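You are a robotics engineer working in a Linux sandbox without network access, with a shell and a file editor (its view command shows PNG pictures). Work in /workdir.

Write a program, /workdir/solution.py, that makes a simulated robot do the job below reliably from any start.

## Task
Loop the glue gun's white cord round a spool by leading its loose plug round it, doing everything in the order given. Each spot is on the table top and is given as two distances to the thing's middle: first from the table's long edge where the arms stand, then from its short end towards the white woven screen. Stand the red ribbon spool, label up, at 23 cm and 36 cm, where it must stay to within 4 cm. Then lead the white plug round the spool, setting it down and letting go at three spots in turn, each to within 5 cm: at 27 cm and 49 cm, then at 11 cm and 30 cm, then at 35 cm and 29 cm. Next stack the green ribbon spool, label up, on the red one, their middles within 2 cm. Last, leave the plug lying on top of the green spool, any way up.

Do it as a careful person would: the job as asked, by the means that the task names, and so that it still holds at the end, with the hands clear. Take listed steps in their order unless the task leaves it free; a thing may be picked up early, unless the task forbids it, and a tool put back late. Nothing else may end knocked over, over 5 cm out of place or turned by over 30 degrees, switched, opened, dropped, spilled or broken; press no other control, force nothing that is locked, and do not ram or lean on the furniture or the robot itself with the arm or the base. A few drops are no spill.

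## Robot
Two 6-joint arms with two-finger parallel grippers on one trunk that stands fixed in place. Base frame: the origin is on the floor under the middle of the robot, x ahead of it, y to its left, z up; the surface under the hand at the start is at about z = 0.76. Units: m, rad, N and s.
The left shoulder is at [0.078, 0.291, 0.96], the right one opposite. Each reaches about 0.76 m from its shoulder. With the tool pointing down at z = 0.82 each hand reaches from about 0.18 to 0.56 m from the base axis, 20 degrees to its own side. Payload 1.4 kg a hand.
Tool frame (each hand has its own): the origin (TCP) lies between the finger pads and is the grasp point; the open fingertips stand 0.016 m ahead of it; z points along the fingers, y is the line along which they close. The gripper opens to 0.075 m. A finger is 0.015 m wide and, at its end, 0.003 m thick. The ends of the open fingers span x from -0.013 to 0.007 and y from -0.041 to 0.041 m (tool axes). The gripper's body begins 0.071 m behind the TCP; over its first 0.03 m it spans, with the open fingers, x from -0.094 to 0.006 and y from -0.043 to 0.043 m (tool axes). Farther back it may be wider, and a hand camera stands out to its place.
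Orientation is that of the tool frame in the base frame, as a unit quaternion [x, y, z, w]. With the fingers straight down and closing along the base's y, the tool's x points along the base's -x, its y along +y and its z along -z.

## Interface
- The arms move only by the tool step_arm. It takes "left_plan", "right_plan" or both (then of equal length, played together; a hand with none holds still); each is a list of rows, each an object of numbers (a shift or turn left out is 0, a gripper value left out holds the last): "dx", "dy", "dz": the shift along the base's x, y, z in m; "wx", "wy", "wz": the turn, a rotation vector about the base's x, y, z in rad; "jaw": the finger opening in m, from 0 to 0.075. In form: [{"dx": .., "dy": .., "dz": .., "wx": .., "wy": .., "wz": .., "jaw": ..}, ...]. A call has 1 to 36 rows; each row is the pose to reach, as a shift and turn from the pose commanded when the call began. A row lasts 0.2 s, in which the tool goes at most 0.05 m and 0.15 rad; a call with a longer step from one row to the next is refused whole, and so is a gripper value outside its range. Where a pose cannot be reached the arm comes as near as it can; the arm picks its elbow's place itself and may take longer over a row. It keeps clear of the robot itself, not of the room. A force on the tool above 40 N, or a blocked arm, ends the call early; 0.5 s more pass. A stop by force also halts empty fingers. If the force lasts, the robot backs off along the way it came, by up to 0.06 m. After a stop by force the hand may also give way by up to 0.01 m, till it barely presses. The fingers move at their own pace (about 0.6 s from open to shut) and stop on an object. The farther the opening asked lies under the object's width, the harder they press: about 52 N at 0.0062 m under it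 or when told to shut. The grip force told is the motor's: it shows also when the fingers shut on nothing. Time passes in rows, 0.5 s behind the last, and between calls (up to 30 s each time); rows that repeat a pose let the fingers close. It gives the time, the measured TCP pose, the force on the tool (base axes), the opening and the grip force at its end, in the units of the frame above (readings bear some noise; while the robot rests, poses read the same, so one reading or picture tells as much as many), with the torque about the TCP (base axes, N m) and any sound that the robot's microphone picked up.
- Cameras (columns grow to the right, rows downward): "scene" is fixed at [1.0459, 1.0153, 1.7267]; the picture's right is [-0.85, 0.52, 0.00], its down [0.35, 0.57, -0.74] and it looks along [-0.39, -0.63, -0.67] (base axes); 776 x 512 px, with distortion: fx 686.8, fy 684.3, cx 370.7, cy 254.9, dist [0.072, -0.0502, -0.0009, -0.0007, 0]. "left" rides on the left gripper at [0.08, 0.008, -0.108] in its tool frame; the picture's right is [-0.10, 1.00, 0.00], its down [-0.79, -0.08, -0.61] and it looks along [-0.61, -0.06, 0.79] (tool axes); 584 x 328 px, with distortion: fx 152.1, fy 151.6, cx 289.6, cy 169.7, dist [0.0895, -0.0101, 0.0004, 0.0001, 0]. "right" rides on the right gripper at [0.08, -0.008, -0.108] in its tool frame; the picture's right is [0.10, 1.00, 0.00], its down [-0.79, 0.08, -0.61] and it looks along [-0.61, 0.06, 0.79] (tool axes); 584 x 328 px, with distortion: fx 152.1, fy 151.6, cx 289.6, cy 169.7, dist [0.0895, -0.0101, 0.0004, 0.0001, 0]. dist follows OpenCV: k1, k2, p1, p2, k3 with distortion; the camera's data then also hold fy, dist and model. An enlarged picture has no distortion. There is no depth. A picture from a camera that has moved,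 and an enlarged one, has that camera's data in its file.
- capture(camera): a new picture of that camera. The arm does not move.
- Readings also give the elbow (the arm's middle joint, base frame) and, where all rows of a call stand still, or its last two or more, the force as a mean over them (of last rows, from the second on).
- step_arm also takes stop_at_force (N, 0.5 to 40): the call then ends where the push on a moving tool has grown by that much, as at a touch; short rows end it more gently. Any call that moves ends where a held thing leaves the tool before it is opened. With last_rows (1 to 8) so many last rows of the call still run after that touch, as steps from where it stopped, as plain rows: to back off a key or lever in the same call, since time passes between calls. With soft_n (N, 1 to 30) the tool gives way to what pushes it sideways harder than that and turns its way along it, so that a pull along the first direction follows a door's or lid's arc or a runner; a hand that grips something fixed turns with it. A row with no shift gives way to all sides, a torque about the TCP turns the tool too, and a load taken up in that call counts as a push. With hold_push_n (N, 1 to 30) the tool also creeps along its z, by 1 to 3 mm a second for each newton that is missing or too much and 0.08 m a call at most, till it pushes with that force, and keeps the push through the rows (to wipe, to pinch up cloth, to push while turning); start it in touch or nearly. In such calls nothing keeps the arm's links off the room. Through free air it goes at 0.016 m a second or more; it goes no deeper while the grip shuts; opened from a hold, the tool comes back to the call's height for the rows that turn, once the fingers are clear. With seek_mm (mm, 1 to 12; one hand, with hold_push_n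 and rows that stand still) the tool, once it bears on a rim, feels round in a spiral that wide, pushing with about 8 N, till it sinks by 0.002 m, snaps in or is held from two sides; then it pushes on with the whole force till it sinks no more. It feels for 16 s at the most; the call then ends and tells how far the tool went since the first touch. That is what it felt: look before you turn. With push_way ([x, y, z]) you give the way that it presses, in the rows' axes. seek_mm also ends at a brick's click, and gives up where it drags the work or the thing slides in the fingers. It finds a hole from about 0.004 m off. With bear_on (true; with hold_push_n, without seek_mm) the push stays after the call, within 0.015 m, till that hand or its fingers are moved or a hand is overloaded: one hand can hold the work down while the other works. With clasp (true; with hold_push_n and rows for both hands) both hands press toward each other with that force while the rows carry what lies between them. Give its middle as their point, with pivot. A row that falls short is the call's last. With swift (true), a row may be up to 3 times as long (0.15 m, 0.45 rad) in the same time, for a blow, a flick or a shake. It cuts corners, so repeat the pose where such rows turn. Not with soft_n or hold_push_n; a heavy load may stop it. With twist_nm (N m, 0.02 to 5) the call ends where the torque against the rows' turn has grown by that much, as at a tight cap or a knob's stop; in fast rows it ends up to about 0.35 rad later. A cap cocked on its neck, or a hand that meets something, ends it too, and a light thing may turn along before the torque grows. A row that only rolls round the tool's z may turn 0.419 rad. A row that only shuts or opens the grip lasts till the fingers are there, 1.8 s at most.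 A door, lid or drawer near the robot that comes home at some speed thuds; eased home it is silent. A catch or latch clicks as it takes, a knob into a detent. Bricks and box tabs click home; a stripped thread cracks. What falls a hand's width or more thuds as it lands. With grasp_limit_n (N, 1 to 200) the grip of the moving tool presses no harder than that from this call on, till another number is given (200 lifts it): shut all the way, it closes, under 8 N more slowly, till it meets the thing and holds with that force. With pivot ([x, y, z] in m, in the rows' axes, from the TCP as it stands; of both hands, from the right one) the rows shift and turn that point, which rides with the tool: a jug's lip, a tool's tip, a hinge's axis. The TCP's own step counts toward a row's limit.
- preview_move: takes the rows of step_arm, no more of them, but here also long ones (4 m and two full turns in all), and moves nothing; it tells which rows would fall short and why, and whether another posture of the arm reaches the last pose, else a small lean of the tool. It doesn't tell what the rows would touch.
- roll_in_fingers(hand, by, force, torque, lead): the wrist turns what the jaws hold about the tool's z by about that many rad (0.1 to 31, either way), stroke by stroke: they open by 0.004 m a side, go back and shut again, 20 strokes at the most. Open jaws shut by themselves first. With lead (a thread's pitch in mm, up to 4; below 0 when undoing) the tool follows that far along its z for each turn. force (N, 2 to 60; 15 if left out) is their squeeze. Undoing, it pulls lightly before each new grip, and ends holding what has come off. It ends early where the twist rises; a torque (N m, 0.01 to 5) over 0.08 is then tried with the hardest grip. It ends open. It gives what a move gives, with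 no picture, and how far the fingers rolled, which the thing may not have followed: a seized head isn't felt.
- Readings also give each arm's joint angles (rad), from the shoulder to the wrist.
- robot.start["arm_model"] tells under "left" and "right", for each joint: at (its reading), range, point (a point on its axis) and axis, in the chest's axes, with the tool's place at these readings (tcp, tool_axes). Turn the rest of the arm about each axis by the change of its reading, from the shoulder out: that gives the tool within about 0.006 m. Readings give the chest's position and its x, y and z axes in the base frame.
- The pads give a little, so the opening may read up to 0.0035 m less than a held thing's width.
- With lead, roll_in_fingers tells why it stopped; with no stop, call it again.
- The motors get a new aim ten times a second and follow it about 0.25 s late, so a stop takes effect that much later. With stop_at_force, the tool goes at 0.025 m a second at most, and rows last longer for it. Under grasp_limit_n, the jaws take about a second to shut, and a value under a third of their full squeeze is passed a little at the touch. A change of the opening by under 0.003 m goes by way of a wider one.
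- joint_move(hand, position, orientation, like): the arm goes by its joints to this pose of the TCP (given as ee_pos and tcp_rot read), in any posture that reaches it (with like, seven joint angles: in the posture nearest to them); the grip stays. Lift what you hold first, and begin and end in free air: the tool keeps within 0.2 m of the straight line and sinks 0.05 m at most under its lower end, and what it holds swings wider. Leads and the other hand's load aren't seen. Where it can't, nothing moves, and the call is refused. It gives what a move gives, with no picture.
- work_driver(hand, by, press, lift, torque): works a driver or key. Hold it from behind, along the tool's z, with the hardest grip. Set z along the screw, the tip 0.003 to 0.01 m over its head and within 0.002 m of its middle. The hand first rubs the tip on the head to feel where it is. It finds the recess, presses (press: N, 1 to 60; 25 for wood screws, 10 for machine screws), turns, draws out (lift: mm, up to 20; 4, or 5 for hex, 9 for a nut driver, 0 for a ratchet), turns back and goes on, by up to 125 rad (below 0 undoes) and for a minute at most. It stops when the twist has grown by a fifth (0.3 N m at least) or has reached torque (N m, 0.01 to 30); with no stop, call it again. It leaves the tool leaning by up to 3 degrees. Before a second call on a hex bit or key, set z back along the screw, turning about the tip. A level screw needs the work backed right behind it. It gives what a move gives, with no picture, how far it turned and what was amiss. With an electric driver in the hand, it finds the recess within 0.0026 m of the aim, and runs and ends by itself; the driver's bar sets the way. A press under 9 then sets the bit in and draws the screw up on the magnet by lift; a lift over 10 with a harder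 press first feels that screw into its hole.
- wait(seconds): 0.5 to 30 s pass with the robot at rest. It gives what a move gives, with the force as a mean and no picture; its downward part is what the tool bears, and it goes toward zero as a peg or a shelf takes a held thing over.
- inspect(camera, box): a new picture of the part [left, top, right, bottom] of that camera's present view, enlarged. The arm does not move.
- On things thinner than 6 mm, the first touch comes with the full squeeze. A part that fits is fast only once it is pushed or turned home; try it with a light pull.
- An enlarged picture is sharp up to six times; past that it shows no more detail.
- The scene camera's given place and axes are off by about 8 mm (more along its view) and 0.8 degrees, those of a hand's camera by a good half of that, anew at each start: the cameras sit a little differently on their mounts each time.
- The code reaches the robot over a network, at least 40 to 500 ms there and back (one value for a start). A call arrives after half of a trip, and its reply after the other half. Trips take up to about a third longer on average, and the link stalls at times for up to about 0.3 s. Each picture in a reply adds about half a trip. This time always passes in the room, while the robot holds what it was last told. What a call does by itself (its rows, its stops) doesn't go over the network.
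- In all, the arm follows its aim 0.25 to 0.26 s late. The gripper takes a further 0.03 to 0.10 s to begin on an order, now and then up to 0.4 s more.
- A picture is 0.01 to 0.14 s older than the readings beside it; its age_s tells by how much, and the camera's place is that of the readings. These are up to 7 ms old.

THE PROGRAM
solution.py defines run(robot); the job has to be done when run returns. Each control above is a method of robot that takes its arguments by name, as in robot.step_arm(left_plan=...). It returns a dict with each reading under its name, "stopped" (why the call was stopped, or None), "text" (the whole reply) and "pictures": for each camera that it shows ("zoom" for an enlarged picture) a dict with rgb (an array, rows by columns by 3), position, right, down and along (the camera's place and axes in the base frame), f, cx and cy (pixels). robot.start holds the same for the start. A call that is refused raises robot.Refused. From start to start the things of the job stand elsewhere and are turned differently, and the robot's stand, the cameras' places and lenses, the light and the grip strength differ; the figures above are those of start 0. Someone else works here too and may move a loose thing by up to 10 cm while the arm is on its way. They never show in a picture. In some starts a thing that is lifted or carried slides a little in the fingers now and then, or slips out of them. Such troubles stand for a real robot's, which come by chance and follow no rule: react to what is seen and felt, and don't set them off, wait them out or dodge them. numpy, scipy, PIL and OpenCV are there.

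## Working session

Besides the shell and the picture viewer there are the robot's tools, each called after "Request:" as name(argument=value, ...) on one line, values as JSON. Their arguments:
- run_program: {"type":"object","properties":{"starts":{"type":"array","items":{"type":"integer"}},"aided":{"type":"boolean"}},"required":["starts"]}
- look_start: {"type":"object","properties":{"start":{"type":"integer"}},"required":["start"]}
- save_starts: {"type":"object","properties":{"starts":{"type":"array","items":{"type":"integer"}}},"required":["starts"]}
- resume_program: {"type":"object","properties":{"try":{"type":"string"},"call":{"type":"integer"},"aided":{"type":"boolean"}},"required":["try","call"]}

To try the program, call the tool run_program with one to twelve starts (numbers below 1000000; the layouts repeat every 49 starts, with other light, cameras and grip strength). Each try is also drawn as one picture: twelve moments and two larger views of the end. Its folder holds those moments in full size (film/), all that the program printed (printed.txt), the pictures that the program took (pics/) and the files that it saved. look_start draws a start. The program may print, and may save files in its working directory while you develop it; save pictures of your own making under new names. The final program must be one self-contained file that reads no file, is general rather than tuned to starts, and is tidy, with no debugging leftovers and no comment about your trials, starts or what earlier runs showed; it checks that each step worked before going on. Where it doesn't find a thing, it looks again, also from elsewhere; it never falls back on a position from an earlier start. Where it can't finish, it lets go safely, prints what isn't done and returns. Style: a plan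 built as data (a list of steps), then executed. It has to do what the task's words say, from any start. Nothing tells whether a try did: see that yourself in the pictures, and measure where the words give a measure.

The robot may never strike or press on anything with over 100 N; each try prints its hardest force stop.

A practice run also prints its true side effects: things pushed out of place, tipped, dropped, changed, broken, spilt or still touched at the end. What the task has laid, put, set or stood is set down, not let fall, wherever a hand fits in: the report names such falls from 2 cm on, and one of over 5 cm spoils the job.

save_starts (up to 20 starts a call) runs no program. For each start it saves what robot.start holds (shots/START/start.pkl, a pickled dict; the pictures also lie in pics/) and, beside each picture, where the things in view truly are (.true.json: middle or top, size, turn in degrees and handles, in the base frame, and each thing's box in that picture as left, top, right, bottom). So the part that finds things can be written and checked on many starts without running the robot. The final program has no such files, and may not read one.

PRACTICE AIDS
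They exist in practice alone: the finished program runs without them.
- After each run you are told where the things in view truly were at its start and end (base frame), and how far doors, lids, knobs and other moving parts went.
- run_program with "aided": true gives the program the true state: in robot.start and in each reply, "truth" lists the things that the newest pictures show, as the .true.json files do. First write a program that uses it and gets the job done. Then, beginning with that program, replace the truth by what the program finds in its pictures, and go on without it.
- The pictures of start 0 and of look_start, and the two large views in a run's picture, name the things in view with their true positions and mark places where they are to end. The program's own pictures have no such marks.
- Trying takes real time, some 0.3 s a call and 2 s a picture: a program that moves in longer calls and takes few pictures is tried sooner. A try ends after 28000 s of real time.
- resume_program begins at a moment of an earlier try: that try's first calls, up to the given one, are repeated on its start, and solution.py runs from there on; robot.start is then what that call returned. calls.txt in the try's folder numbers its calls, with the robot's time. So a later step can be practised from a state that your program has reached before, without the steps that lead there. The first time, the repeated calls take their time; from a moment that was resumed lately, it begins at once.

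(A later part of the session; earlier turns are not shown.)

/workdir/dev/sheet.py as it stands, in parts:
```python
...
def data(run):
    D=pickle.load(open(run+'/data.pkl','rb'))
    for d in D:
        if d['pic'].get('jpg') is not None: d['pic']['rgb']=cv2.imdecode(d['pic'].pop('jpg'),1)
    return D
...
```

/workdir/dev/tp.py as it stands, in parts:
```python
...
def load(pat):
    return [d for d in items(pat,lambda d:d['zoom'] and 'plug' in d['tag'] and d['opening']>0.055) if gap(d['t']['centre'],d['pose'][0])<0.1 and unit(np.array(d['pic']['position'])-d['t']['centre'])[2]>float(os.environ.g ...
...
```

Request:
run_program(starts=[810013,810062,810111,800115,810048,810097,810011,810060,810017,810066], aided=true)

```text
start 810013: the program ran to its end; ended at 701 s after 455 calls; force stops 0; side effects: none; picture: runs/045_start810013/film.png
truly, at the start (base frame, m): ribbon spool middle [0.513, -0.094, 0.777], turned 46.0 degrees; craft table far end top [0.55, 0.23, 0.76], turned 0.0 degrees; glue gun plug middle [0.675, -0.026, 0.78], turned -41.0 degrees; craft table top [0.66, -0.5, 0.76], turned 0.0 degrees; ribbon spool middle [0.292, -0.176, 0.777], turned -105.0 degrees; small wooden block middle [0.33, -0.33, 0.765], turned 0.0 degrees; small wooden block middle [0.41, -0.33, 0.765], turned 0.0 degrees; small wooden block middle [0.25, -0.33, 0.765], turned 0.0 degrees; craft adhesive tube middle [0.52, -0.23, 0.771], turned 90.0 degrees; adhesive tube cap middle [0.582, -0.23, 0.779], turned 90.0 degrees; small wooden block middle [0.45, -0.41, 0.765], turned 0.0 degrees; wooden plaque middle [0.55, -0.33, 0.767], turned 0.0 degrees; candle holder middle [0.318, -0.506, 0.822], turned 0.0 degrees; round glass plate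 middle [0.32, -0.51, 0.762], turned 0.0 degrees; square base board middle [0.545, -0.47, 0.766], turned 0.0 degrees; wooden slat middle [0.723, -0.13, 0.773], turned 90.0 degrees
truly, at the end (base frame, m): ribbon spool middle [0.421, 0.109, 0.777], turned 69.0 degrees; craft table far end top [0.55, 0.23, 0.76], turned 0.0 degrees; glue gun plug middle [0.397, 0.084, 0.831], turned -46.0 degrees; craft table top [0.66, -0.5, 0.76], turned 0.0 degrees; ribbon spool middle [0.425, 0.107, 0.811], turned -73.0 degrees; candle holder middle [0.318, -0.506, 0.822], turned 0.0 degrees; round glass plate middle [0.32, -0.51, 0.762], turned 0.0 degrees; small wooden block middle [0.25, -0.33, 0.765], turned 0.0 degrees; small wooden block middle [0.33, -0.33, 0.765], turned 0.0 degrees; small wooden block middle [0.41, -0.33, 0.765], turned 0.0 degrees; small wooden block middle [0.45, -0.41, 0.765], turned 0.0 degrees; square base board middle [0.545, -0.47, 0.766], turned 0.0 degrees; wooden plaque middle [0.55, -0.33, 0.767], turned 0.0 degrees; wooden slat middle [0.237, -0.82, 0.773], turned 90.0 degrees; wooden slat middle [0.286, -0.82, 0.773], turned 90.0 degrees; craft adhesive tube middle [0.52, -0.23, 0.771], turned 90.0 degrees
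truly, parts that move: glue gun trigger turns from 0 (shut) to 20 (open) degrees: -0 at the start, -0 to -0 on the way, -0 at the end; loaded glue stick slides from 0 (shut) to 134 (open) mm: 0 at the start, 0 to 0 on the way, 0 at the end; glue gun stand turns from 0 (shut) to 120 (open) degrees: -0 at the start, -0 to -0 on the way, -0 at the end

start 810062: the program ran to its end; ended at 785 s after 493 calls; force stops 0; side effects: none; picture: runs/045_start810062/film.png
truly, at the start (base frame, m): ribbon spool middle [0.513, -0.094, 0.777], turned 46.0 degrees; craft table far end top [0.55, 0.23, 0.76], turned 0.0 degrees; glue gun plug middle [0.675, -0.026, 0.78], turned -41.0 degrees; craft table top [0.66, -0.5, 0.76], turned 0.0 degrees; ribbon spool middle [0.292, -0.176, 0.777], turned -105.0 degrees; small wooden block middle [0.33, -0.33, 0.765], turned 0.0 degrees; small wooden block middle [0.25, -0.33, 0.765], turned 0.0 degrees; small wooden block middle [0.41, -0.33, 0.765], turned 0.0 degrees; craft adhesive tube middle [0.52, -0.23, 0.771], turned 90.0 degrees; adhesive tube cap middle [0.582, -0.23, 0.779], turned 90.0 degrees; small wooden block middle [0.45, -0.41, 0.765], turned 0.0 degrees; wooden plaque middle [0.55, -0.33, 0.767], turned 0.0 degrees; candle holder middle [0.318, -0.506, 0.822], turned 0.0 degrees; round glass plate middle [0.32, -0.51, 0.762], turned 0.0 degrees
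truly, at the end (base frame, m): ribbon spool middle [0.423, 0.107, 0.777], turned 68.0 degrees; craft table far end top [0.55, 0.23, 0.76], turned 0.0 degrees; glue gun plug middle [0.423, 0.092, 0.847], turned -5.0 degrees; craft table top [0.66, -0.5, 0.76], turned 0.0 degrees; ribbon spool middle [0.423, 0.103, 0.811], turned -71.0 degrees; candle holder middle [0.318, -0.506, 0.822], turned 0.0 degrees; round glass plate middle [0.32, -0.51, 0.762], turned 0.0 degrees; small wooden block middle [0.25, -0.33, 0.765], turned 0.0 degrees; small wooden block middle [0.33, -0.33, 0.765], turned 0.0 degrees; small wooden block middle [0.41, -0.33, 0.765], turned 0.0 degrees; small wooden block middle [0.45, -0.41, 0.765], turned 0.0 degrees; square base board middle [0.545, -0.47, 0.766], turned 0.0 degrees; wooden plaque middle [0.55, -0.33, 0.767], turned 0.0 degrees; wooden slat middle [0.237, -0.82, 0.773], turned 90.0 degrees; wooden slat middle [0.286, -0.82, 0.773], turned 90.0 degrees; craft adhesive tube middle [0.52, -0.23, 0.771], turned 90.0 degrees
truly, parts that move: glue gun stand turns from 0 (shut) to 120 (open) degrees: -0 at the start, -0 to -0 on the way, -0 at the end; glue gun trigger turns from 0 (shut) to 20 (open) degrees: -0 at the start, -0 to -0 on the way, -0 at the end; loaded glue stick slides from 0 (shut) to 134 (open) mm: 0 at the start, 0 to 0 on the way, 0 at the end

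start 810111: the program ran to its end; ended at 816 s after 391 calls; force stops 0; side effects: none; picture: runs/045_start810111/film.png
truly, at the start (base frame, m): ribbon spool middle [0.513, -0.094, 0.777], turned 46.0 degrees; craft table far end top [0.55, 0.23, 0.76], turned 0.0 degrees; glue gun plug middle [0.675, -0.026, 0.78], turned -41.0 degrees; craft table top [0.66, -0.5, 0.76], turned 0.0 degrees; ribbon spool middle [0.292, -0.176, 0.777], turned -105.0 degrees; small wooden block middle [0.33, -0.33, 0.765], turned 0.0 degrees; small wooden block middle [0.25, -0.33, 0.765], turned 0.0 degrees; small wooden block middle [0.41, -0.33, 0.765], turned 0.0 degrees; craft adhesive tube middle [0.52, -0.23, 0.771], turned 90.0 degrees; adhesive tube cap middle [0.582, -0.23, 0.779], turned 90.0 degrees; small wooden block middle [0.45, -0.41, 0.765], turned 0.0 degrees; wooden plaque middle [0.55, -0.33, 0.767], turned 0.0 degrees; candle holder middle [0.318, -0.506, 0.822], turned 0.0 degrees; round glass plate middle [0.32, -0.51, 0.762], turned 0.0 degrees
truly, at the end (base frame, m): ribbon spool middle [0.422, 0.107, 0.777], turned 68.0 degrees; craft table far end top [0.55, 0.23, 0.76], turned 0.0 degrees; glue gun plug middle [0.291, 0.162, 0.781], turned -46.0 degrees; craft table top [0.66, -0.5, 0.76], turned 0.0 degrees; ribbon spool middle [0.438, 0.356, 0.777], turned -68.0 degrees; candle holder middle [0.318, -0.506, 0.822], turned 0.0 degrees; round glass plate middle [0.32, -0.51, 0.762], turned 0.0 degrees; small wooden block middle [0.25, -0.33, 0.765], turned 0.0 degrees; small wooden block middle [0.33, -0.33, 0.765], turned 0.0 degrees; small wooden block middle [0.41, -0.33, 0.765], turned 0.0 degrees; small wooden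 block middle [0.45, -0.41, 0.765], turned 0.0 degrees; square base board middle [0.545, -0.47, 0.766], turned 0.0 degrees; wooden plaque middle [0.55, -0.33, 0.767], turned 0.0 degrees; wooden slat middle [0.237, -0.82, 0.773], turned 90.0 degrees; wooden slat middle [0.286, -0.82, 0.773], turned 90.0 degrees; craft adhesive tube middle [0.52, -0.23, 0.771], turned 90.0 degrees
truly, parts that move: glue gun trigger turns from 0 (shut) to 20 (open) degrees: -0 at the start, -0 to -0 on the way, -0 at the end; loaded glue stick slides from 0 (shut) to 134 (open) mm: 0 at the start, 0 to 0 on the way, 0 at the end; glue gun stand turns from 0 (shut) to 120 (open) degrees: -0 at the start, -0 to -0 on the way, -0 at the end
UNFINISHED the plug was not found

start 800115: the program ran to its end; ended at 695 s after 401 calls; force stops 0; side effects: none; picture: runs/045_start800115/film.png
truly, at the start (base frame, m): ribbon spool middle [0.513, -0.094, 0.777], turned 46.0 degrees; craft table far end top [0.55, 0.23, 0.76], turned 0.0 degrees; glue gun plug middle [0.675, -0.026, 0.78], turned -41.0 degrees; craft table top [0.66, -0.5, 0.76], turned 0.0 degrees; ribbon spool middle [0.292, -0.176, 0.777], turned -105.0 degrees; small wooden block middle [0.33, -0.33, 0.765], turned 0.0 degrees; small wooden block middle [0.41, -0.33, 0.765], turned 0.0 degrees; small wooden block middle [0.25, -0.33, 0.765], turned 0.0 degrees; craft adhesive tube middle [0.52, -0.23, 0.771], turned 90.0 degrees; adhesive tube cap middle [0.582, -0.23, 0.779], turned 90.0 degrees; small wooden block middle [0.45, -0.41, 0.765], turned 0.0 degrees; wooden plaque middle [0.55, -0.33, 0.767], turned 0.0 degrees; candle holder middle [0.318, -0.506, 0.822], turned 0.0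 degrees; round glass plate middle [0.32, -0.51, 0.762], turned 0.0 degrees; square base board middle [0.545, -0.47, 0.766], turned 0.0 degrees; wooden slat middle [0.723, -0.13, 0.773], turned 90.0 degrees
truly, at the end (base frame, m): ribbon spool middle [0.422, 0.109, 0.777], turned 68.0 degrees; craft table far end top [0.55, 0.23, 0.76], turned 0.0 degrees; glue gun plug middle [0.423, 0.1, 0.846], turned -47.0 degrees; craft table top [0.66, -0.5, 0.76], turned 0.0 degrees; ribbon spool middle [0.425, 0.109, 0.811], turned -71.0 degrees; candle holder middle [0.318, -0.506, 0.822], turned 0.0 degrees; round glass plate middle [0.32, -0.51, 0.762], turned 0.0 degrees; small wooden block middle [0.25, -0.33, 0.765], turned 0.0 degrees; small wooden block middle [0.33, -0.33, 0.765], turned 0.0 degrees; small wooden block middle [0.41, -0.33, 0.765], turned 0.0 degrees; small wooden block middle [0.45, -0.41, 0.765], turned 0.0 degrees; square base board middle [0.545, -0.47, 0.766], turned 0.0 degrees; wooden plaque middle [0.55, -0.33, 0.767], turned 0.0 degrees; wooden slat middle [0.237, -0.82, 0.773], turned 90.0 degrees; wooden slat middle [0.286, -0.82, 0.773], turned 90.0 degrees; craft adhesive tube middle [0.52, -0.23, 0.771], turned 90.0 degrees
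truly, parts that move: glue gun stand turns from 0 (shut) to 120 (open) degrees: -0 at the start, -0 to -0 on the way, -0 at the end; loaded glue stick slides from 0 (shut) to 134 (open) mm: 0 at the start, 0 to 0 on the way, 0 at the end; glue gun trigger turns from 0 (shut) to 20 (open) degrees: -0 at the start, -0 to -0 on the way, -0 at the end

start 810048: the program ran to its end; ended at 628 s after 384 calls; force stops 0; side effects: none; picture: runs/045_start810048/film.png
truly, at the start (base frame, m): ribbon spool middle [0.468, -0.078, 0.777], turned -56.0 degrees; craft table far end top [0.55, 0.23, 0.76], turned 0.0 degrees; glue gun plug middle [0.562, -0.021, 0.78], turned -151.0 degrees; craft table top [0.66, -0.5, 0.76], turned 0.0 degrees; ribbon spool middle [0.31, -0.137, 0.777], turned 158.0 degrees; small wooden block middle [0.33, -0.33, 0.765], turned 0.0 degrees; small wooden block middle [0.25, -0.33, 0.765], turned 0.0 degrees; small wooden block middle [0.41, -0.33, 0.765], turned 0.0 degrees; craft adhesive tube middle [0.52, -0.23, 0.771], turned 90.0 degrees; adhesive tube cap middle [0.582, -0.23, 0.779], turned 90.0 degrees; small wooden block middle [0.45, -0.41, 0.765], turned 0.0 degrees; wooden plaque middle [0.55, -0.33, 0.767], turned 0.0 degrees; candle holder middle [0.318, -0.506, 0.822], turned 0.0 degrees; round glass plate middle [0.32, -0.51, 0.762], turned 0.0 degrees
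truly, at the end (base frame, m): ribbon spool middle [0.437, 0.073, 0.777], turned -35.0 degrees; craft table far end top [0.55, 0.23, 0.76], turned 0.0 degrees; glue gun plug middle [0.428, 0.079, 0.845], turned -160.0 degrees; craft table top [0.66, -0.5, 0.76], turned 0.0 degrees; ribbon spool middle [0.437, 0.073, 0.811], turned -148.0 degrees; candle holder middle [0.318, -0.506, 0.822], turned 0.0 degrees; small wooden block middle [0.25, -0.33, 0.765], turned 0.0 degrees; round glass plate middle [0.32, -0.51, 0.762], turned 0.0 degrees; small wooden block middle [0.33, -0.33, 0.765], turned 0.0 degrees; small wooden block middle [0.41, -0.33, 0.765], turned 0.0 degrees; small wooden block middle [0.45, -0.41, 0.765], turned 0.0 degrees; square base board middle [0.545, -0.47, 0.766], turned 0.0 degrees; wooden plaque middle [0.55, -0.33, 0.767], turned 0.0 degrees; craft adhesive tube middle [0.52, -0.23, 0.771], turned 90.0 degrees; wooden slat middle [0.237, -0.82, 0.773], turned 90.0 degrees; wooden slat middle [0.286, -0.82, 0.773], turned 90.0 degrees
truly, parts that move: front screen wing turns from 0 (shut) to 80 (open) degrees: 0 at the start, 0 to 0 on the way, 0 at the end; loaded glue stick slides from 0 (shut) to 134 (open) mm: 0 at the start, 0 to 0 on the way, 0 at the end; glue gun stand turns from 0 (shut) to 120 (open) degrees: -0 at the start, -0 to -0 on the way, -0 at the end; glue gun trigger turns from 0 (shut) to 20 (open) degrees: -0 at the start, -0 to -0 on the way, -0 at the end

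start 810097: the program ran to its end; ended at 687 s after 381 calls; force stops 0; side effects: none; picture: runs/045_start810097/film.png
truly, at the start (base frame, m): ribbon spool middle [0.468, -0.078, 0.777], turned -56.0 degrees; craft table far end top [0.55, 0.23, 0.76], turned 0.0 degrees; glue gun plug middle [0.562, -0.021, 0.78], turned -151.0 degrees; craft table top [0.66, -0.5, 0.76], turned 0.0 degrees; ribbon spool middle [0.31, -0.137, 0.777], turned 158.0 degrees; small wooden block middle [0.33, -0.33, 0.765], turned 0.0 degrees; small wooden block middle [0.41, -0.33, 0.765], turned 0.0 degrees; craft adhesive tube middle [0.52, -0.23, 0.771], turned 90.0 degrees; small wooden block middle [0.25, -0.33, 0.765], turned 0.0 degrees; adhesive tube cap middle [0.582, -0.23, 0.779], turned 90.0 degrees; wooden plaque middle [0.55, -0.33, 0.767], turned 0.0 degrees; small wooden block middle [0.45, -0.41, 0.765], turned 0.0 degrees; candle holder middle [0.318, -0.506, 0.822], turned 0.0 degrees; round glass plate middle [0.32, -0.51, 0.762], turned 0.0 degrees; square base board middle [0.545, -0.47, 0.766], turned 0.0 degrees; wooden slat middle [0.723, -0.13, 0.773], turned 90.0 degrees
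truly, at the end (base frame, m): ribbon spool middle [0.438, 0.074, 0.777], turned -40.0 degrees; craft table far end top [0.55, 0.23, 0.76], turned 0.0 degrees; glue gun plug middle [0.435, 0.077, 0.845], turned -159.0 degrees; craft table top [0.66, -0.5, 0.76], turned 0.0 degrees; ribbon spool middle [0.438, 0.075, 0.811], turned 146.0 degrees; candle holder middle [0.318, -0.506, 0.822], turned 0.0 degrees; small wooden block middle [0.25, -0.33, 0.765], turned 0.0 degrees; round glass plate middle [0.32, -0.51, 0.762], turned 0.0 degrees; small wooden block middle [0.33, -0.33, 0.765], turned 0.0 degrees; small wooden block middle [0.41, -0.33, 0.765], turned 0.0 degrees; small wooden block middle [0.45, -0.41, 0.765], turned 0.0 degrees; square base board middle [0.545, -0.47, 0.766], turned 0.0 degrees; wooden plaque middle [0.55, -0.33, 0.767], turned 0.0 degrees; craft adhesive tube middle [0.52, -0.23, 0.771], turned 90.0 degrees; wooden slat middle [0.237, -0.82, 0.773], turned 90.0 degrees; wooden slat middle [0.286, -0.82, 0.773], turned 90.0 degrees
truly, parts that move: glue gun stand turns from 0 (shut) to 120 (open) degrees: -0 at the start, -0 to -0 on the way, -0 at the end; glue gun trigger turns from 0 (shut) to 20 (open) degrees: -0 at the start, -0 to -0 on the way, -0 at the end; loaded glue stick slides from 0 (shut) to 134 (open) mm: 0 at the start, 0 to 0 on the way, 0 at the end; front screen wing turns from 0 (shut) to 80 (open) degrees: 0 at the start, 0 to 0 on the way, 0 at the end

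start 810011: the program ran to its end; ended at 634 s after 382 calls; force stops 0; side effects: none; picture: runs/045_start810011/film.png
truly, at the start (base frame, m): ribbon spool middle [0.594, -0.035, 0.777], turned 90.0 degrees; craft table far end top [0.6, 0.28, 0.76], turned 0.0 degrees; glue gun plug middle [0.682, 0.038, 0.78], turned -57.0 degrees; craft table top [0.71, -0.45, 0.76], turned 0.0 degrees; ribbon spool middle [0.333, -0.103, 0.777], turned -96.0 degrees; candle holder middle [0.368, -0.456, 0.822], turned 0.0 degrees; round glass plate middle [0.37, -0.46, 0.762], turned 0.0 degrees; small wooden block middle [0.3, -0.28, 0.765], turned 0.0 degrees; small wooden block middle [0.38, -0.28, 0.765], turned 0.0 degrees; small wooden block middle [0.5, -0.36, 0.765], turned 0.0 degrees; small wooden block middle [0.46, -0.28, 0.765], turned 0.0 degrees; wooden slat middle [0.287, -0.77, 0.773], turned 90.0 degrees; square base board middle [0.595, -0.42, 0.766], turned 0.0 degrees; wooden slat middle [0.336, -0.77, 0.773], turned 90.0 degrees; wooden slat middle [0.387, -0.77, 0.773], turned 90.0 degrees; paint brush middle [0.612, -0.55, 0.767], turned -17.0 degrees
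truly, at the end (base frame, m): ribbon spool middle [0.48, 0.124, 0.777], turned 109.0 degrees; craft table far end top [0.6, 0.28, 0.76], turned 0.0 degrees; glue gun plug middle [0.477, 0.122, 0.846], turned -56.0 degrees; craft table top [0.71, -0.45, 0.76], turned 0.0 degrees; ribbon spool middle [0.481, 0.122, 0.811], turned -66.0 degrees; candle holder middle [0.368, -0.456, 0.822], turned 0.0 degrees; round glass plate middle [0.37, -0.46, 0.762], turned 0.0 degrees; small wooden block middle [0.3, -0.28, 0.765], turned 0.0 degrees; small wooden block middle [0.38, -0.28, 0.765], turned 0.0 degrees; small wooden block middle [0.46, -0.28, 0.765], turned 0.0 degrees; small wooden block middle [0.5, -0.36, 0.765], turned 0.0 degrees; wooden slat middle [0.287, -0.77, 0.773], turned 90.0 degrees; wooden slat middle [0.336, -0.77, 0.773], turned 90.0 degrees; wooden slat middle [0.387, -0.77, 0.773], turned 90.0 degrees; square base board middle [0.595, -0.42, 0.766], turned 0.0 degrees
truly, parts that move: glue gun stand turns from 0 (shut) to 120 (open) degrees: -0 at the start, -0 to -0 on the way, -0 at the end; loaded glue stick slides from 0 (shut) to 134 (open) mm: 0 at the start, 0 to 0 on the way, 0 at the end; glue gun trigger turns from 0 (shut) to 20 (open) degrees: -0 at the start, -0 to -0 on the way, -0 at the end

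start 810060: the program ran to its end; ended at 632 s after 410 calls; force stops 0; side effects: none; picture: runs/045_start810060/film.png
truly, at the start (base frame, m): ribbon spool middle [0.594, -0.035, 0.777], turned 90.0 degrees; craft table far end top [0.6, 0.28, 0.76], turned 0.0 degrees; glue gun plug middle [0.682, 0.038, 0.78], turned -57.0 degrees; craft table top [0.71, -0.45, 0.76], turned 0.0 degrees; ribbon spool middle [0.333, -0.103, 0.777], turned -96.0 degrees; candle holder middle [0.368, -0.456, 0.822], turned 0.0 degrees; round glass plate middle [0.37, -0.46, 0.762], turned 0.0 degrees; small wooden block middle [0.3, -0.28, 0.765], turned 0.0 degrees; small wooden block middle [0.38, -0.28, 0.765], turned 0.0 degrees; small wooden block middle [0.5, -0.36, 0.765], turned 0.0 degrees; small wooden block middle [0.46, -0.28, 0.765], turned 0.0 degrees; wooden slat middle [0.287, -0.77, 0.773], turned 90.0 degrees; square base board middle [0.595, -0.42, 0.766], turned 0.0 degrees; wooden slat middle [0.336, -0.77, 0.773], turned 90.0 degrees; wooden slat middle [0.387, -0.77, 0.773], turned 90.0 degrees; paint brush middle [0.612, -0.55, 0.767], turned -17.0 degrees
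truly, at the end (base frame, m): ribbon spool middle [0.471, 0.127, 0.777], turned 102.0 degrees; craft table far end top [0.6, 0.28, 0.76], turned 0.0 degrees; glue gun plug middle [0.484, 0.125, 0.843], turned -51.0 degrees; craft table top [0.71, -0.45, 0.76], turned 0.0 degrees; ribbon spool middle [0.471, 0.124, 0.811], turned -65.0 degrees; candle holder middle [0.368, -0.456, 0.822], turned 0.0 degrees; round glass plate middle [0.37, -0.46, 0.762], turned 0.0 degrees; small wooden block middle [0.3, -0.28, 0.765], turned 0.0 degrees; small wooden block middle [0.38, -0.28, 0.765], turned 0.0 degrees; small wooden block middle [0.46, -0.28, 0.765], turned 0.0 degrees; small wooden block middle [0.5, -0.36, 0.765], turned 0.0 degrees; wooden slat middle [0.287, -0.77, 0.773], turned 90.0 degrees; wooden slat middle [0.336, -0.77, 0.773], turned 90.0 degrees; wooden slat middle [0.387, -0.77, 0.773], turned 90.0 degrees; square base board middle [0.595, -0.42, 0.766], turned 0.0 degrees
truly, parts that move: glue gun stand turns from 0 (shut) to 120 (open) degrees: -0 at the start, -0 to -0 on the way, -0 at the end; glue gun trigger turns from 0 (shut) to 20 (open) degrees: -0 at the start, -0 to -0 on the way, -0 at the end; loaded glue stick slides from 0 (shut) to 134 (open) mm: 0 at the start, 0 to 0 on the way, 0 at the end; glue gun switch slides from 0 (shut) to 9 (open) mm: 9 at the start, 9 to 9 on the way, 9 at the end

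start 810017: the program ran to its end; ended at 604 s after 384 calls; force stops 0; side effects: none; picture: runs/045_start810017/film.png
truly, at the start (base frame, m): ribbon spool middle [0.496, -0.083, 0.777], turned -98.0 degrees; craft table far end top [0.6, 0.23, 0.76], turned 0.0 degrees; glue gun plug middle [0.591, -0.055, 0.78], turned -149.0 degrees; craft table top [0.71, -0.5, 0.76], turned 0.0 degrees; ribbon spool middle [0.35, -0.197, 0.777], turned -174.0 degrees; small wooden block middle [0.38, -0.33, 0.765], turned 0.0 degrees; small wooden block middle [0.3, -0.33, 0.765], turned 0.0 degrees; small wooden block middle [0.46, -0.33, 0.765], turned 0.0 degrees; craft adhesive tube middle [0.57, -0.23, 0.771], turned 90.0 degrees; adhesive tube cap middle [0.632, -0.23, 0.779], turned 90.0 degrees; small wooden block middle [0.5, -0.41, 0.765], turned 0.0 degrees; wooden plaque middle [0.6, -0.33, 0.767], turned 0.0 degrees; candle holder middle [0.368, -0.506, 0.822], turned 0.0 degrees; round glass plate middle [0.37, -0.51, 0.762], turned 0.0 degrees; square base board middle [0.595, -0.47, 0.766], turned 0.0 degrees
truly, at the end (base frame, m): ribbon spool middle [0.474, 0.101, 0.777], turned -82.0 degrees; craft table far end top [0.6, 0.23, 0.76], turned 0.0 degrees; glue gun plug middle [0.493, 0.098, 0.843], turned -150.0 degrees; craft table top [0.71, -0.5, 0.76], turned 0.0 degrees; ribbon spool middle [0.481, 0.102, 0.811], turned -108.0 degrees; candle holder middle [0.368, -0.506, 0.822], turned 0.0 degrees; small wooden block middle [0.3, -0.33, 0.765], turned 0.0 degrees; round glass plate middle [0.37, -0.51, 0.762], turned 0.0 degrees; small wooden block middle [0.38, -0.33, 0.765], turned 0.0 degrees; small wooden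 block middle [0.46, -0.33, 0.765], turned 0.0 degrees; small wooden block middle [0.5, -0.41, 0.765], turned 0.0 degrees; wooden slat middle [0.287, -0.82, 0.773], turned 90.0 degrees; front screen wing middle [0.044, 0.812, 0.847], turned to 0.0 degrees (shut 0.0, open 80.0); wooden slat middle [0.336, -0.82, 0.773], turned 90.0 degrees; square base board middle [0.595, -0.47, 0.766], turned 0.0 degrees
truly, parts that move: front screen wing turns from 0 (shut) to 80 (open) degrees: 0 at the start, 0 to 0 on the way, 0 at the end; glue gun stand turns from 0 (shut) to 120 (open) degrees: -0 at the start, -0 to -0 on the way, -0 at the end; loaded glue stick slides from 0 (shut) to 134 (open) mm: 0 at the start, 0 to 0 on the way, 0 at the end; glue gun trigger turns from 0 (shut) to 20 (open) degrees: -0 at the start, -0 to -0 on the way, -0 at the end

start 810066: the program ran to its end; ended at 850 s after 470 calls; force stops 0; side effects: none; picture: runs/045_start810066/film.png
truly, at the start (base frame, m): ribbon spool middle [0.496, -0.083, 0.777], turned -98.0 degrees; craft table far end top [0.6, 0.23, 0.76], turned 0.0 degrees; glue gun plug middle [0.591, -0.055, 0.78], turned -149.0 degrees; craft table top [0.71, -0.5, 0.76], turned 0.0 degrees; ribbon spool middle [0.35, -0.197, 0.777], turned -174.0 degrees; small wooden block middle [0.3, -0.33, 0.765], turned 0.0 degrees; small wooden block middle [0.38, -0.33, 0.765], turned 0.0 degrees; small wooden block middle [0.46, -0.33, 0.765], turned 0.0 degrees; craft adhesive tube middle [0.57, -0.23, 0.771], turned 90.0 degrees; candle holder middle [0.368, -0.506, 0.822], turned 0.0 degrees; small wooden block middle [0.5, -0.41, 0.765], turned 0.0 degrees; adhesive tube cap middle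 [0.632, -0.23, 0.779], turned 90.0 degrees; wooden plaque middle [0.6, -0.33, 0.767], turned 0.0 degrees
truly, at the end (base frame, m): ribbon spool middle [0.474, 0.103, 0.777], turned -82.0 degrees; craft table far end top [0.6, 0.23, 0.76], turned 0.0 degrees; glue gun plug middle [0.489, 0.113, 0.845], turned -152.0 degrees; craft table top [0.71, -0.5, 0.76], turned 0.0 degrees; ribbon spool middle [0.478, 0.103, 0.811], turned -140.0 degrees; candle holder middle [0.368, -0.506, 0.822], turned 0.0 degrees; small wooden block middle [0.3, -0.33, 0.765], turned 0.0 degrees; round glass plate middle [0.37, -0.51, 0.762], turned 0.0 degrees; small wooden block middle [0.38, -0.33, 0.765], turned 0.0 degrees; small wooden block middle [0.46, -0.33, 0.765], turned 0.0 degrees; small wooden block middle [0.5, -0.41, 0.765], turned 0.0 degrees; wooden slat middle [0.287, -0.82, 0.773], turned 90.0 degrees; front screen wing middle [0.044, 0.812, 0.847], turned to 0.0 degrees (shut 0.0, open 80.0); wooden slat middle [0.336, -0.82, 0.773], turned 90.0 degrees; square base board middle [0.595, -0.47, 0.766], turned 0.0 degrees
truly, parts that move: front screen wing turns from 0 (shut) to 80 (open) degrees: 0 at the start, 0 to 0 on the way, 0 at the end; glue gun stand turns from 0 (shut) to 120 (open) degrees: -0 at the start, -0 to -0 on the way, -0 at the end; glue gun trigger turns from 0 (shut) to 20 (open) degrees: -0 at the start, -0 to -0 on the way, -0 at the end; loaded glue stick slides from 0 (shut) to 134 (open) mm: 0 at the start, 0 to 0 on the way, 0 at the end; glue gun switch slides from 0 (shut) to 9 (open) mm: 9 at the start, 9 to 9 on the way, 9 at the end
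```

```bash
cd /workdir && python3 dev/lay5.py '045*'; echo == 810013; sed -n '/STEP lay/,$p' runs/045_start810013/log.txt | grep -v "WAY" | cut -c1-150 | head -60; echo == 810111; sed -n '/STEP lead the plug to the second/,$p' runs/045_start810111/log.txt | cut -c1-150 | head -50
```

```text
29 045_810048 y -96 p/r -30/  48 t 43 op36 held [-1.4 -0.3] -> -33/   4 t 34 dy  26 rest [-0.5 -1.0] 8.5 
29 045_810097 y -92 p/r -30/  50 t 45 op36 held [-1.0 -0.2] -> -38/  -1 t 37 dy  23 rest [-0.2 -0.3] 8.5 
41 045_810011 y  16 p/r  -9/  -2 t  6 op30 held [-1.7  0.2] -> -44/  -9 t 39 dy  18 rest [-0.4  0.1] 8.6 
41 045_810060 y  10 p/r -10/  -4 t  6 op30 held [-1.4 -0.2] -> -51/   3 t 49 dy  29 rest [ 1.3 -0.2] 8.3 
43 045_800115 y  37 p/r -20/ -41 t 30 op34 held [-1.0 -0.3] -> -38/  -9 t 36 dy   6 rest [-0.7 -0.6] 8.6 
43 045_810062 y  63 p/r -16/ -53 t 43 op48 held [-0.4 -0.4] -> -20/ -11 t 90 dy  16 rest [ 2.3 -1.4] 8.7 !
47 045_810017 y -54 p/r -17/  43 t 21 op34 held [-0.2  0.8] -> -43/  12 t 49 dy  -6 rest [ 1.0  0.7] 8.3 
47 045_810066 y -68 p/r -15/  20 t 37 op36 held [-1.7  0.8] -> -31/   5 t 38 dy   6 rest [-0.5  1.4] 8.5 
== 810013
STEP lay the plug on the green spool call 344
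  plan left 0.8311 [-23. -23. -11.  -0.]
  plan right 3.6417 [-40.  46.  34.  -0.]
   spool green l [-0.5  1.7  7.4] 1.33 err [0.  0.1 0.6] i 76 call 347
   TRACK 0.42 [11.3  6.3  2.6] 10/-18/-43 el42 | [9.7 5.3 2. ] 28.0 47 i 77 call 350
  down 0.0012 -0.0166 r 0.5136 [12.2  3.6  1.9  2.1  4.1  1.8  0.5  0.6]
   TRACK 0.52 [10.   6.5  3.1] 7/-25/-41 el27 | [9.7 5.3 2. ] 28.0 47 i 78 call 361
  opening 0.0476 [-0.0134  0.0026 -0.0033] level 0.0059
   INHAND grip [-1.1 -1.   1.6] 35.0 45 0.0476 i 79
   STOP step_arm stopped in row 9 (left hand): the held thing left the tool; the commanded pose is now the measured one
   HELD [10.   6.  18.3] 0.014
end.h plug [13.6  6.8  2. ] 33.0 50 [-0.9  1.9  1.7] [-0.5  1.6  5.1] call 370 t 565.8
   spool green l [-0.2  1.4  7.2] 1.20 err [ 0.3 -0.2  0.4] i 81 call 375
   spool green l [-1.1  2.2  8.3] 1.27 err [-0.6  0.6  1.5] i 82 call 378
   FOOT [ 0.1 -0.2  0. ] [-0.9  1.9  3.4] [-0.5  1.6  6.8] i 83
   FIND 0.77 [14.5  7.4  2.6] 9/-20/-52 el70 | [13.6  6.8  2. ] 33.0 50 i 84 call 382
     heights 16.0 0.0 -5.0 miss 0.0004 [0.7856 0.5923]
   PLUG 0.67 [14.9  7.9  2.7] 8/-17/-47 el56 | [13.6  6.8  2. ] 33.0 50 i 85 call 385
   spool green l None 0.56 err i 86 call 386
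   spool green l None 0.56 err i 86 call 386
   spool green l None 0.56 err i 87 call 387
   spool green l None 0.56 err i 87 call 387
   spool green l [-0.4  1.6  6.8] 1.21 err [0.1 0.  0. ] i 90 call 392
   spool green l [-0.1  1.7  7.1] 1.20 err [0.4 0.1 0.3] i 91 call 394
  on top? [ 0.15    0.0625 -0.044 ] 0.76 True 0.0
  plan left 0.5905 [-34. -17. -11.  -0.]
  plan right 3.318 [-57.  46.  -6.  -0.]
   spool green l [-1.   1.6  7.9] 1.26 err [-0.5  0.   1.1] i 93 call 398
   TRACK 0.40 [16.8  7.6  2.2] 12/-18/-46 el32 | [13.6  6.8  2. ] 33.0 50 i 94 call 401
  down 0.0056 -0.0194 r 0.5568 [12.   5.8  2.3  1.8  1.3  0.4  0.6]
   TRACK 0.42 [14.7  7.8  3.1] 17/-19/-43 el17 | [13.6  6.8  2. ] 33.0 50 i 95 call 412
  opening 0.0312 [-0.006   0.0009 -0.003 ] level 0.0099
   INHAND grip [ 2.3 -1.3  0.4] 43.0 61 0.0312 i 96
   INHAND over [ 2.4 -1.2  0.4] 41.0 59 0.0248 i 97
  down -0.0037 -0.0128 r 0.407 [11.8  8.3  5.2  3.3  4.5  2.3  0.2]
   HELD [-1.9  1.8 10.3] 0.024
end.h plug [-3.6  0.4  8.5] 40.0 60 [-0.9  1.9  1.7] [-0.4  1.6  5.1] call 433 t 652.6
   spool green l [-0.1  1.7  7.2] 0.81 err [0.4 0.  0.4] i 99 call 439
   spool green l [-1.4  2.4  8.6] 0.84 err [-0.9  0.7  1.8] i 100 call 442
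   FOOT [ 0.4 -0.2  0. ] [-0.9  1.9  3.4] [-0.5  1.7  6.8] i 101
   FIND 0.45 [-1.9 -2.   5.3] 48/2/-14 el58 | [-3.3 -0.6  7.1] 44.0 6 i 102 call 446
   FIND 0.46 [-2.4 -0.3  7.7] 47/2/-1 el59 | [-3.3 -0.6  7.1] 44.0 6 i 102 call 446
     heights 34.0 47.0 14.0 miss 0.0029 [0.5255 0.5756]
     heights -52.0 -38.0 -73.0 miss 0.003 [0.4605 0.4976]
   PLUG 0.42 [-2.3 -1.   6.3] 44/-6/1 el63 | [-3.3 -0.6  7.1] 44.0 6 i 103 call 449
   PLUG none i 103
   spool green l [-0.7  1.   6.9] 0.80 err [-0.2 -0.7  0.1] i 104 call 450
  on top? [-0.0163 -0.0202 -0.0059] 0.7936 True 0.2826
end plug [-3.3 -0.6  7.1] 44.0 6 [-0.9  1.9  1.7] [-0.5  1.7  5.1] call 455 t 697.7
RESULT done
== 810111
STEP lead the plug to the second spot call 185
  plan left 0.364 [  0.  -0. -11.  -0.]
  plan right 0.2757 [-29.  -0.  -6.  -0.]
   TRACK 0.62 [  2.7 -12.1   3.1] 56/-22/-25 el42 | [  2.7 -12.    2.1] 70.0 38 i 49 call 188
  down -0.0016 -0.0171 r 0.4883 [11.4  2.1  2.6  3.6  2.8  3.   0.2  0.3  0.5]
   TRACK 0.40 [  3.4 -11.6   2.5] 47/-29/-30 el24 | [  2.7 -12.    2.1] 70.0 38 i 50 call 200
  opening 0.0357 [-0.0006  0.0005  0.0001] level 0.0046
   INHAND grip [0.2 0.4 0.5] 70.0 37 0.0357 i 51
   WAY 0 r [  3.3 -12.6  20.8] off [0.  0.1 0.2] 1 0.0357
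   WAY 1 r [-11.5  -8.4  20. ] off [0.  0.1 0.5] 1 0.0357
   WAY 2 r [-17.9   8.6  18.6] off [-0.2  0.3 -0.1] 0 0.0357
   WAY 3 r [-13.7   7.2  14.5] off [0.1 0.1 1. ] 1 0.0357
   WAY 4 r [-13.5   7.    5. ] off [ 0.  -0.1 -0.5] 0 0.0357
   INHAND over [0.9 0.4 0.6] 44.0 33 0.0357 i 52
  down 0.0033 -0.0145 r 0.5296 [9.1 4.3 1.7 3.6 0.1 0.4]
   HELD [-13.4   7.2   3.1] 0.035
s2.h plug [-13.9   7.4   2.1] 44.0 32 [-0.8  1.7  1.7] [ 0.8 26.6  1.7] call 217 t 350.8
   TEXT right hand as the arm can: row 1 (row 1: the arm would meet the robot's body; short by 0.01 m and 0.0 rad)
   TEXT right hand s the arm can: row 1 (row 1: the arm would meet the robot's body; short by 0.042 m and 0.0 rad)
   FIND 0.09 [-9.8  8.4  2. ] -82/19/96 el21 | [-13.9   7.2   2.1] 44.0 28 i 54 call 222
   TEXT right hand s the arm can: row 1 (row 1: the arm would meet the robot's body; short by 0.041 m and 0.0 rad)
   TEXT left hand  as the arm can: row 7 (row 7: the arm would meet the other arm; short by 0.004 m and 0.017 rad)
   FIND -0.28 [-5.9 10.6  3. ] -49/-1/30 el52 | [-13.9   7.2   2.1] 44.0 28 i 55 call 225
   TEXT right hand r as the arm can: row 1 (row 1: the arm would meet the other arm; short by 0.037 m and 0.0 rad)
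   TEXT left hand   as the arm can: row 2 (row 2: the arm would meet the other arm; short by 0.025 m and 0.14 rad)
   FIND 0.00 [-21.3   0.    3.2] -92/-29/-91 el48 | [-13.9   7.2   2.1] 44.0 28 i 56 call 228
   TEXT right hand r as the arm can: row 1 (row 1: the arm would meet the other arm; short by 0.041 m and 0.0 rad)
   TEXT left hand  as the arm can: row 2 (row 2: the arm would meet the other arm; short by 0.035 m and 0.087 rad)
   FIND -0.05 [-6.7 13.3  2.1] -32/-26/-49 el56 | [-13.9   7.2   2.1] 44.0 28 i 57 call 231
   FIND -0.08 [-8.6 14.6  5.8] 150/52/53 el56 | [-13.9   7.2   2.1] 44.0 28 i 57 call 231
   TEXT right hand r as the arm can: row 1 (row 1: the arm would meet the other arm; short by 0.039 m and 0.0 rad)
   FIND -0.17 [-10.5  11.2   2.9] 125/47/-116 el46 | [-13.9   7.2   2.1] 44.0 28 i 58 call 234
   FIND -0.09 [-24.7 -14.7   2.7] -99/-19/-14 el45 | [-13.9   7.2   2.1] 44.0 28 i 59 call 239
   FIND -0.14 [0.8 3.  1.6] -109/-15/21 el68 | [-13.9   7.2   2.1] 44.0 28 i 60 call 242
   FIND 0.10 [2.2 5.5 7.4] 164/10/-3 el65 | [-13.9   7.2   2.1] 44.0 28 i 60 call 242
   FIND 0.01 [-6.2 12.5  3.8] -32/-6/-11 el52 | [-13.9   7.2   2.1] 44.0 28 i 61 call 245
   FIND -0.07 [-1.  -0.4  1.7] 59/-31/-27 el71 | [-13.9   7.2   2.1] 44.0 28 i 62 call 248
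   FIND 0.04 [-3.7 -1.3  5.9] 5/-24/-74 el69 | [-13.9   7.2   2.1] 44.0 28 i 62 call 248
   FIND 0.04 [2.4 3.9 2.7] 168/-23/60 el63 | [-13.9   7.2   2.1] 44.0 28 i 63 call 251
   FIND 0.05 [-0.4  1.   6.9] 69/-11/-32 el48 | [-13.9   7.2   2.1] 44.0 28 i 63 call 251
   FIND -0.05 [ 2.5 26.8  2. ] 106/-32/-7 el80 | [-13.9   7.2   2.1] 44.0 28 i 64 call 254
   FIND -0.15 [ 0.4 -1.5  3.1] -178/-22/48 el70 | [-13.9   7.2   2.1] 44.0 28 i 65 call 257
   FIND -0.19 [ 0.1 -0.   5.6] -165/-22/-48 el68 | [-13.9   7.2   2.1] 44.0 28 i 65 call 257
   FIND 0.16 [-21.5  37.4   3.4] 161/-56/-28 el81 | [-13.9   7.2   2.1] 44.0 28 i 66 call 260
   PLUG none i 67
   FIND -0.21 [-25.6 -15.7   3. ] -45/4/16 el54 | [-13.9   7.2   2.1] 44.0 28 i 68 call 268
   FIND -0.01 [ 2.8 25.9  2.4] 110/-3/-66 el48 | [-13.9   7.2   2.1] 44.0 28 i 69 call 273
   FIND 0.09 [ 0.2 27.3  6.3] 108/-4/19 el47 | [-13.9   7.2   2.1] 44.0 28 i 69 call 273
   FIND -0.11 [-10.2 -18.4   3.5] 167/-17/-55 el65 | [-13.9   7.2   2.1] 44.0 28 i 70 call 278
   FIND -0.05 [ 1.1 30.4  2.2] -64/-17/8 el70 | [-13.9   7.2   2.1] 44.0 28 i 71 call 283
```

```bash
cd /workdir && python3 - <<'EOF'
import pickle,numpy as np
from scipy.spatial.transform import Rotation as R
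D=pickle.load(open('runs/045_start810111/data.pkl','rb'))
np.set_printoptions(precision=3,suppress=True)
for i in range(51,62):
    d=D[i]
    if d['pose'] is not None: print(i,d['n'],d['cam'],d['pose'][0],d['pose'][1][:,2],d['pose'][1][:,0],d['opening'])
EOF
grep -c "right hand.*meet" runs/045_start810111/log.txt; grep -l "would meet" runs/0[34]*/log.txt | wc -l; ls runs/0[34]*/log.txt | wc -l; grep -h "would meet" runs/03[4-9]*/log.txt runs/04[0-4]*/log.txt | sed 's/.*TEXT \(\w*\) .*row \([0-9]*\): the arm would meet \([^;]*\);.*/\1 \2 \3/' | sort | uniq -c | sort -rn | head -30; sed -n 45,95p src/d_arm.py
```

```text
51 203 right [ 0.461 -0.018  0.787] [ 0.354  0.343 -0.87 ] [-0.469 -0.739 -0.483] 0.0357
52 210 right [0.293 0.176 0.81 ] [ 0.422  0.24  -0.874] [-0.764 -0.426 -0.485] 0.0357
54 222 right [0.294 0.177 0.787] [ 0.419  0.243 -0.875] [-0.766 -0.423 -0.484] 0.0747
55 225 left [0.302 0.298 0.947] [ 0.086  0.006 -0.996] [-0.996  0.006 -0.086] 0.075
56 228 left [0.302 0.297 0.947] [ 0.084  0.006 -0.996] [-0.996  0.01  -0.084] 0.075
57 231 left [0.303 0.297 0.947] [ 0.086  0.006 -0.996] [-0.996  0.01  -0.086] 0.075
58 234 left [0.302 0.328 0.884] [ 0.015  0.007 -1.   ] [-0.985  0.169 -0.013] 0.075
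59 239 left [0.329 0.035 0.886] [ 0.011 -0.01  -1.   ] [-0.578  0.816 -0.014] 0.075
60 242 left [0.466 0.139 0.928] [ 0.1   -0.051 -0.994] [-0.851  0.513 -0.112] 0.075
61 245 left [0.419 0.328 0.883] [ 0.008  0.002 -1.   ] [-0.993  0.114 -0.008] 0.075
6
30
109
     10 right 1 the robot's body
      7 left 2 the robot's body
      2 right 5 the robot's body
      2 right 2 the robot's body
      1 right 4 the robot's body
      1 left 3 the robot's body
    """Closed-form kinematics of one arm, from the robot's own description of it."""

    def __init__(self, model, chest):
        joints = [0, 1, 3, 4, 5, 6]
        points, axes = np.array(model["point"])[joints] + chest, np.array(model["axis"])[joints]
        tcp, rot = np.array(model["tcp"]) + chest, np.array(model["tool_axes"]).T
        wrist = points[5] + axes[5] * ((points[4] - points[5]) @ axes[5])
        self.base = at_height(points[0], points[1, 2])
        self.stand_off = gap(points[1], self.base)
        self.links = np.linalg.norm(np.diff([*points[1:4], wrist], axis=0), axis=1)
        self.wrist = rot.T @ (wrist - tcp)
        ranges = np.array(model["range"])[joints[1:]]
        self.limits = ranges + (self.joints(tcp, rot)[0] - np.array(model["at"])[joints[1:]])[:, None]
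        self.limits[3:] = np.diff(ranges[3:]) / 2 * [-1, 1]

    def wrist_angles(self, pos, rot):
        """Bearing, pitch, yaw and roll, as tool_rotation takes them."""
        z, x = rot[..., 2], rot[..., 0]
        out = unit((pos + rot @ self.wrist - self.base) * FLAT)
        pitch = np.arctan2((z * out).sum(-1), -z[..., 2])
        yaw = np.arcsin(np.clip((z * np.cross(UP, out)).sum(-1), -1, 1))
        back = -out * np.cos(pitch)[..., None] - UP * np.sin(pitch)[..., None]
        roll = np.arctan2((np.cross(back, x) * z).sum(-1), (back * x).sum(-1))
        return np.stack([heading(out), pitch, yaw, roll], -1)

    def joints(self, pos, rot):
        """Shoulder, elbow and the three wrist joints for tool poses, and the span from shoulder to wrist."""
        _, pitch, yaw, roll = np.moveaxis(self.wrist_angles(pos, rot), -1, 0)
        upper, fore, link = self.links
        wrist = pos + rot @ self.wrist
        out = gap(wrist, self.base) - self.stand_off - link * np.sin(pitch)
        rise = wrist[..., 2] - self.base[2] + link * np.cos(pitch)
        span = np.hypot(out, rise)
        bend = np.arccos(np.clip((span ** 2 - upper ** 2 - fore ** 2) / (2 * upper * fore), -1, 1))
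        shoulder = np.arctan2(out, rise) - np.arctan2(fore * np.sin(bend), upper + fore * np.cos(bend))
        return np.stack([shoulder, bend, np.pi - pitch - shoulder - bend, yaw, roll], -1), span

    def spare(self, pos, rot):
        """Reach left over at these tool poses; negative where a pose is out of reach or near a joint's end."""
        q, span = self.joints(pos, rot)
        free = ((q > self.limits[:, 0] + 0.08) & (q < self.limits[:, 1] - 0.08)).all(-1)
        free &= (abs(q[..., 3]) < 0.9) & (span > 0.15)
        return np.where(free, self.links[:2].sum() - span, -1.0)

    def ease(self, pos, rot, spare):
        """These poses, changed as far as the arm's length, its wrist and the robot's body demand."""
        for _ in range(8):
            q, span = self.joints(pos, rot)
            bearing, pitch, yaw, roll = self.wrist_angles(pos, rot).T
            pos = pos + np.outer(np.maximum(0.008 - self.room(pos, rot), 0.0), [0.7, 0.0, 0.3])
            pos = pos - np.maximum(span - self.links[:2].sum() + spare, 0.0)[:, None] * turn_z(bearing)[..., 0]
```

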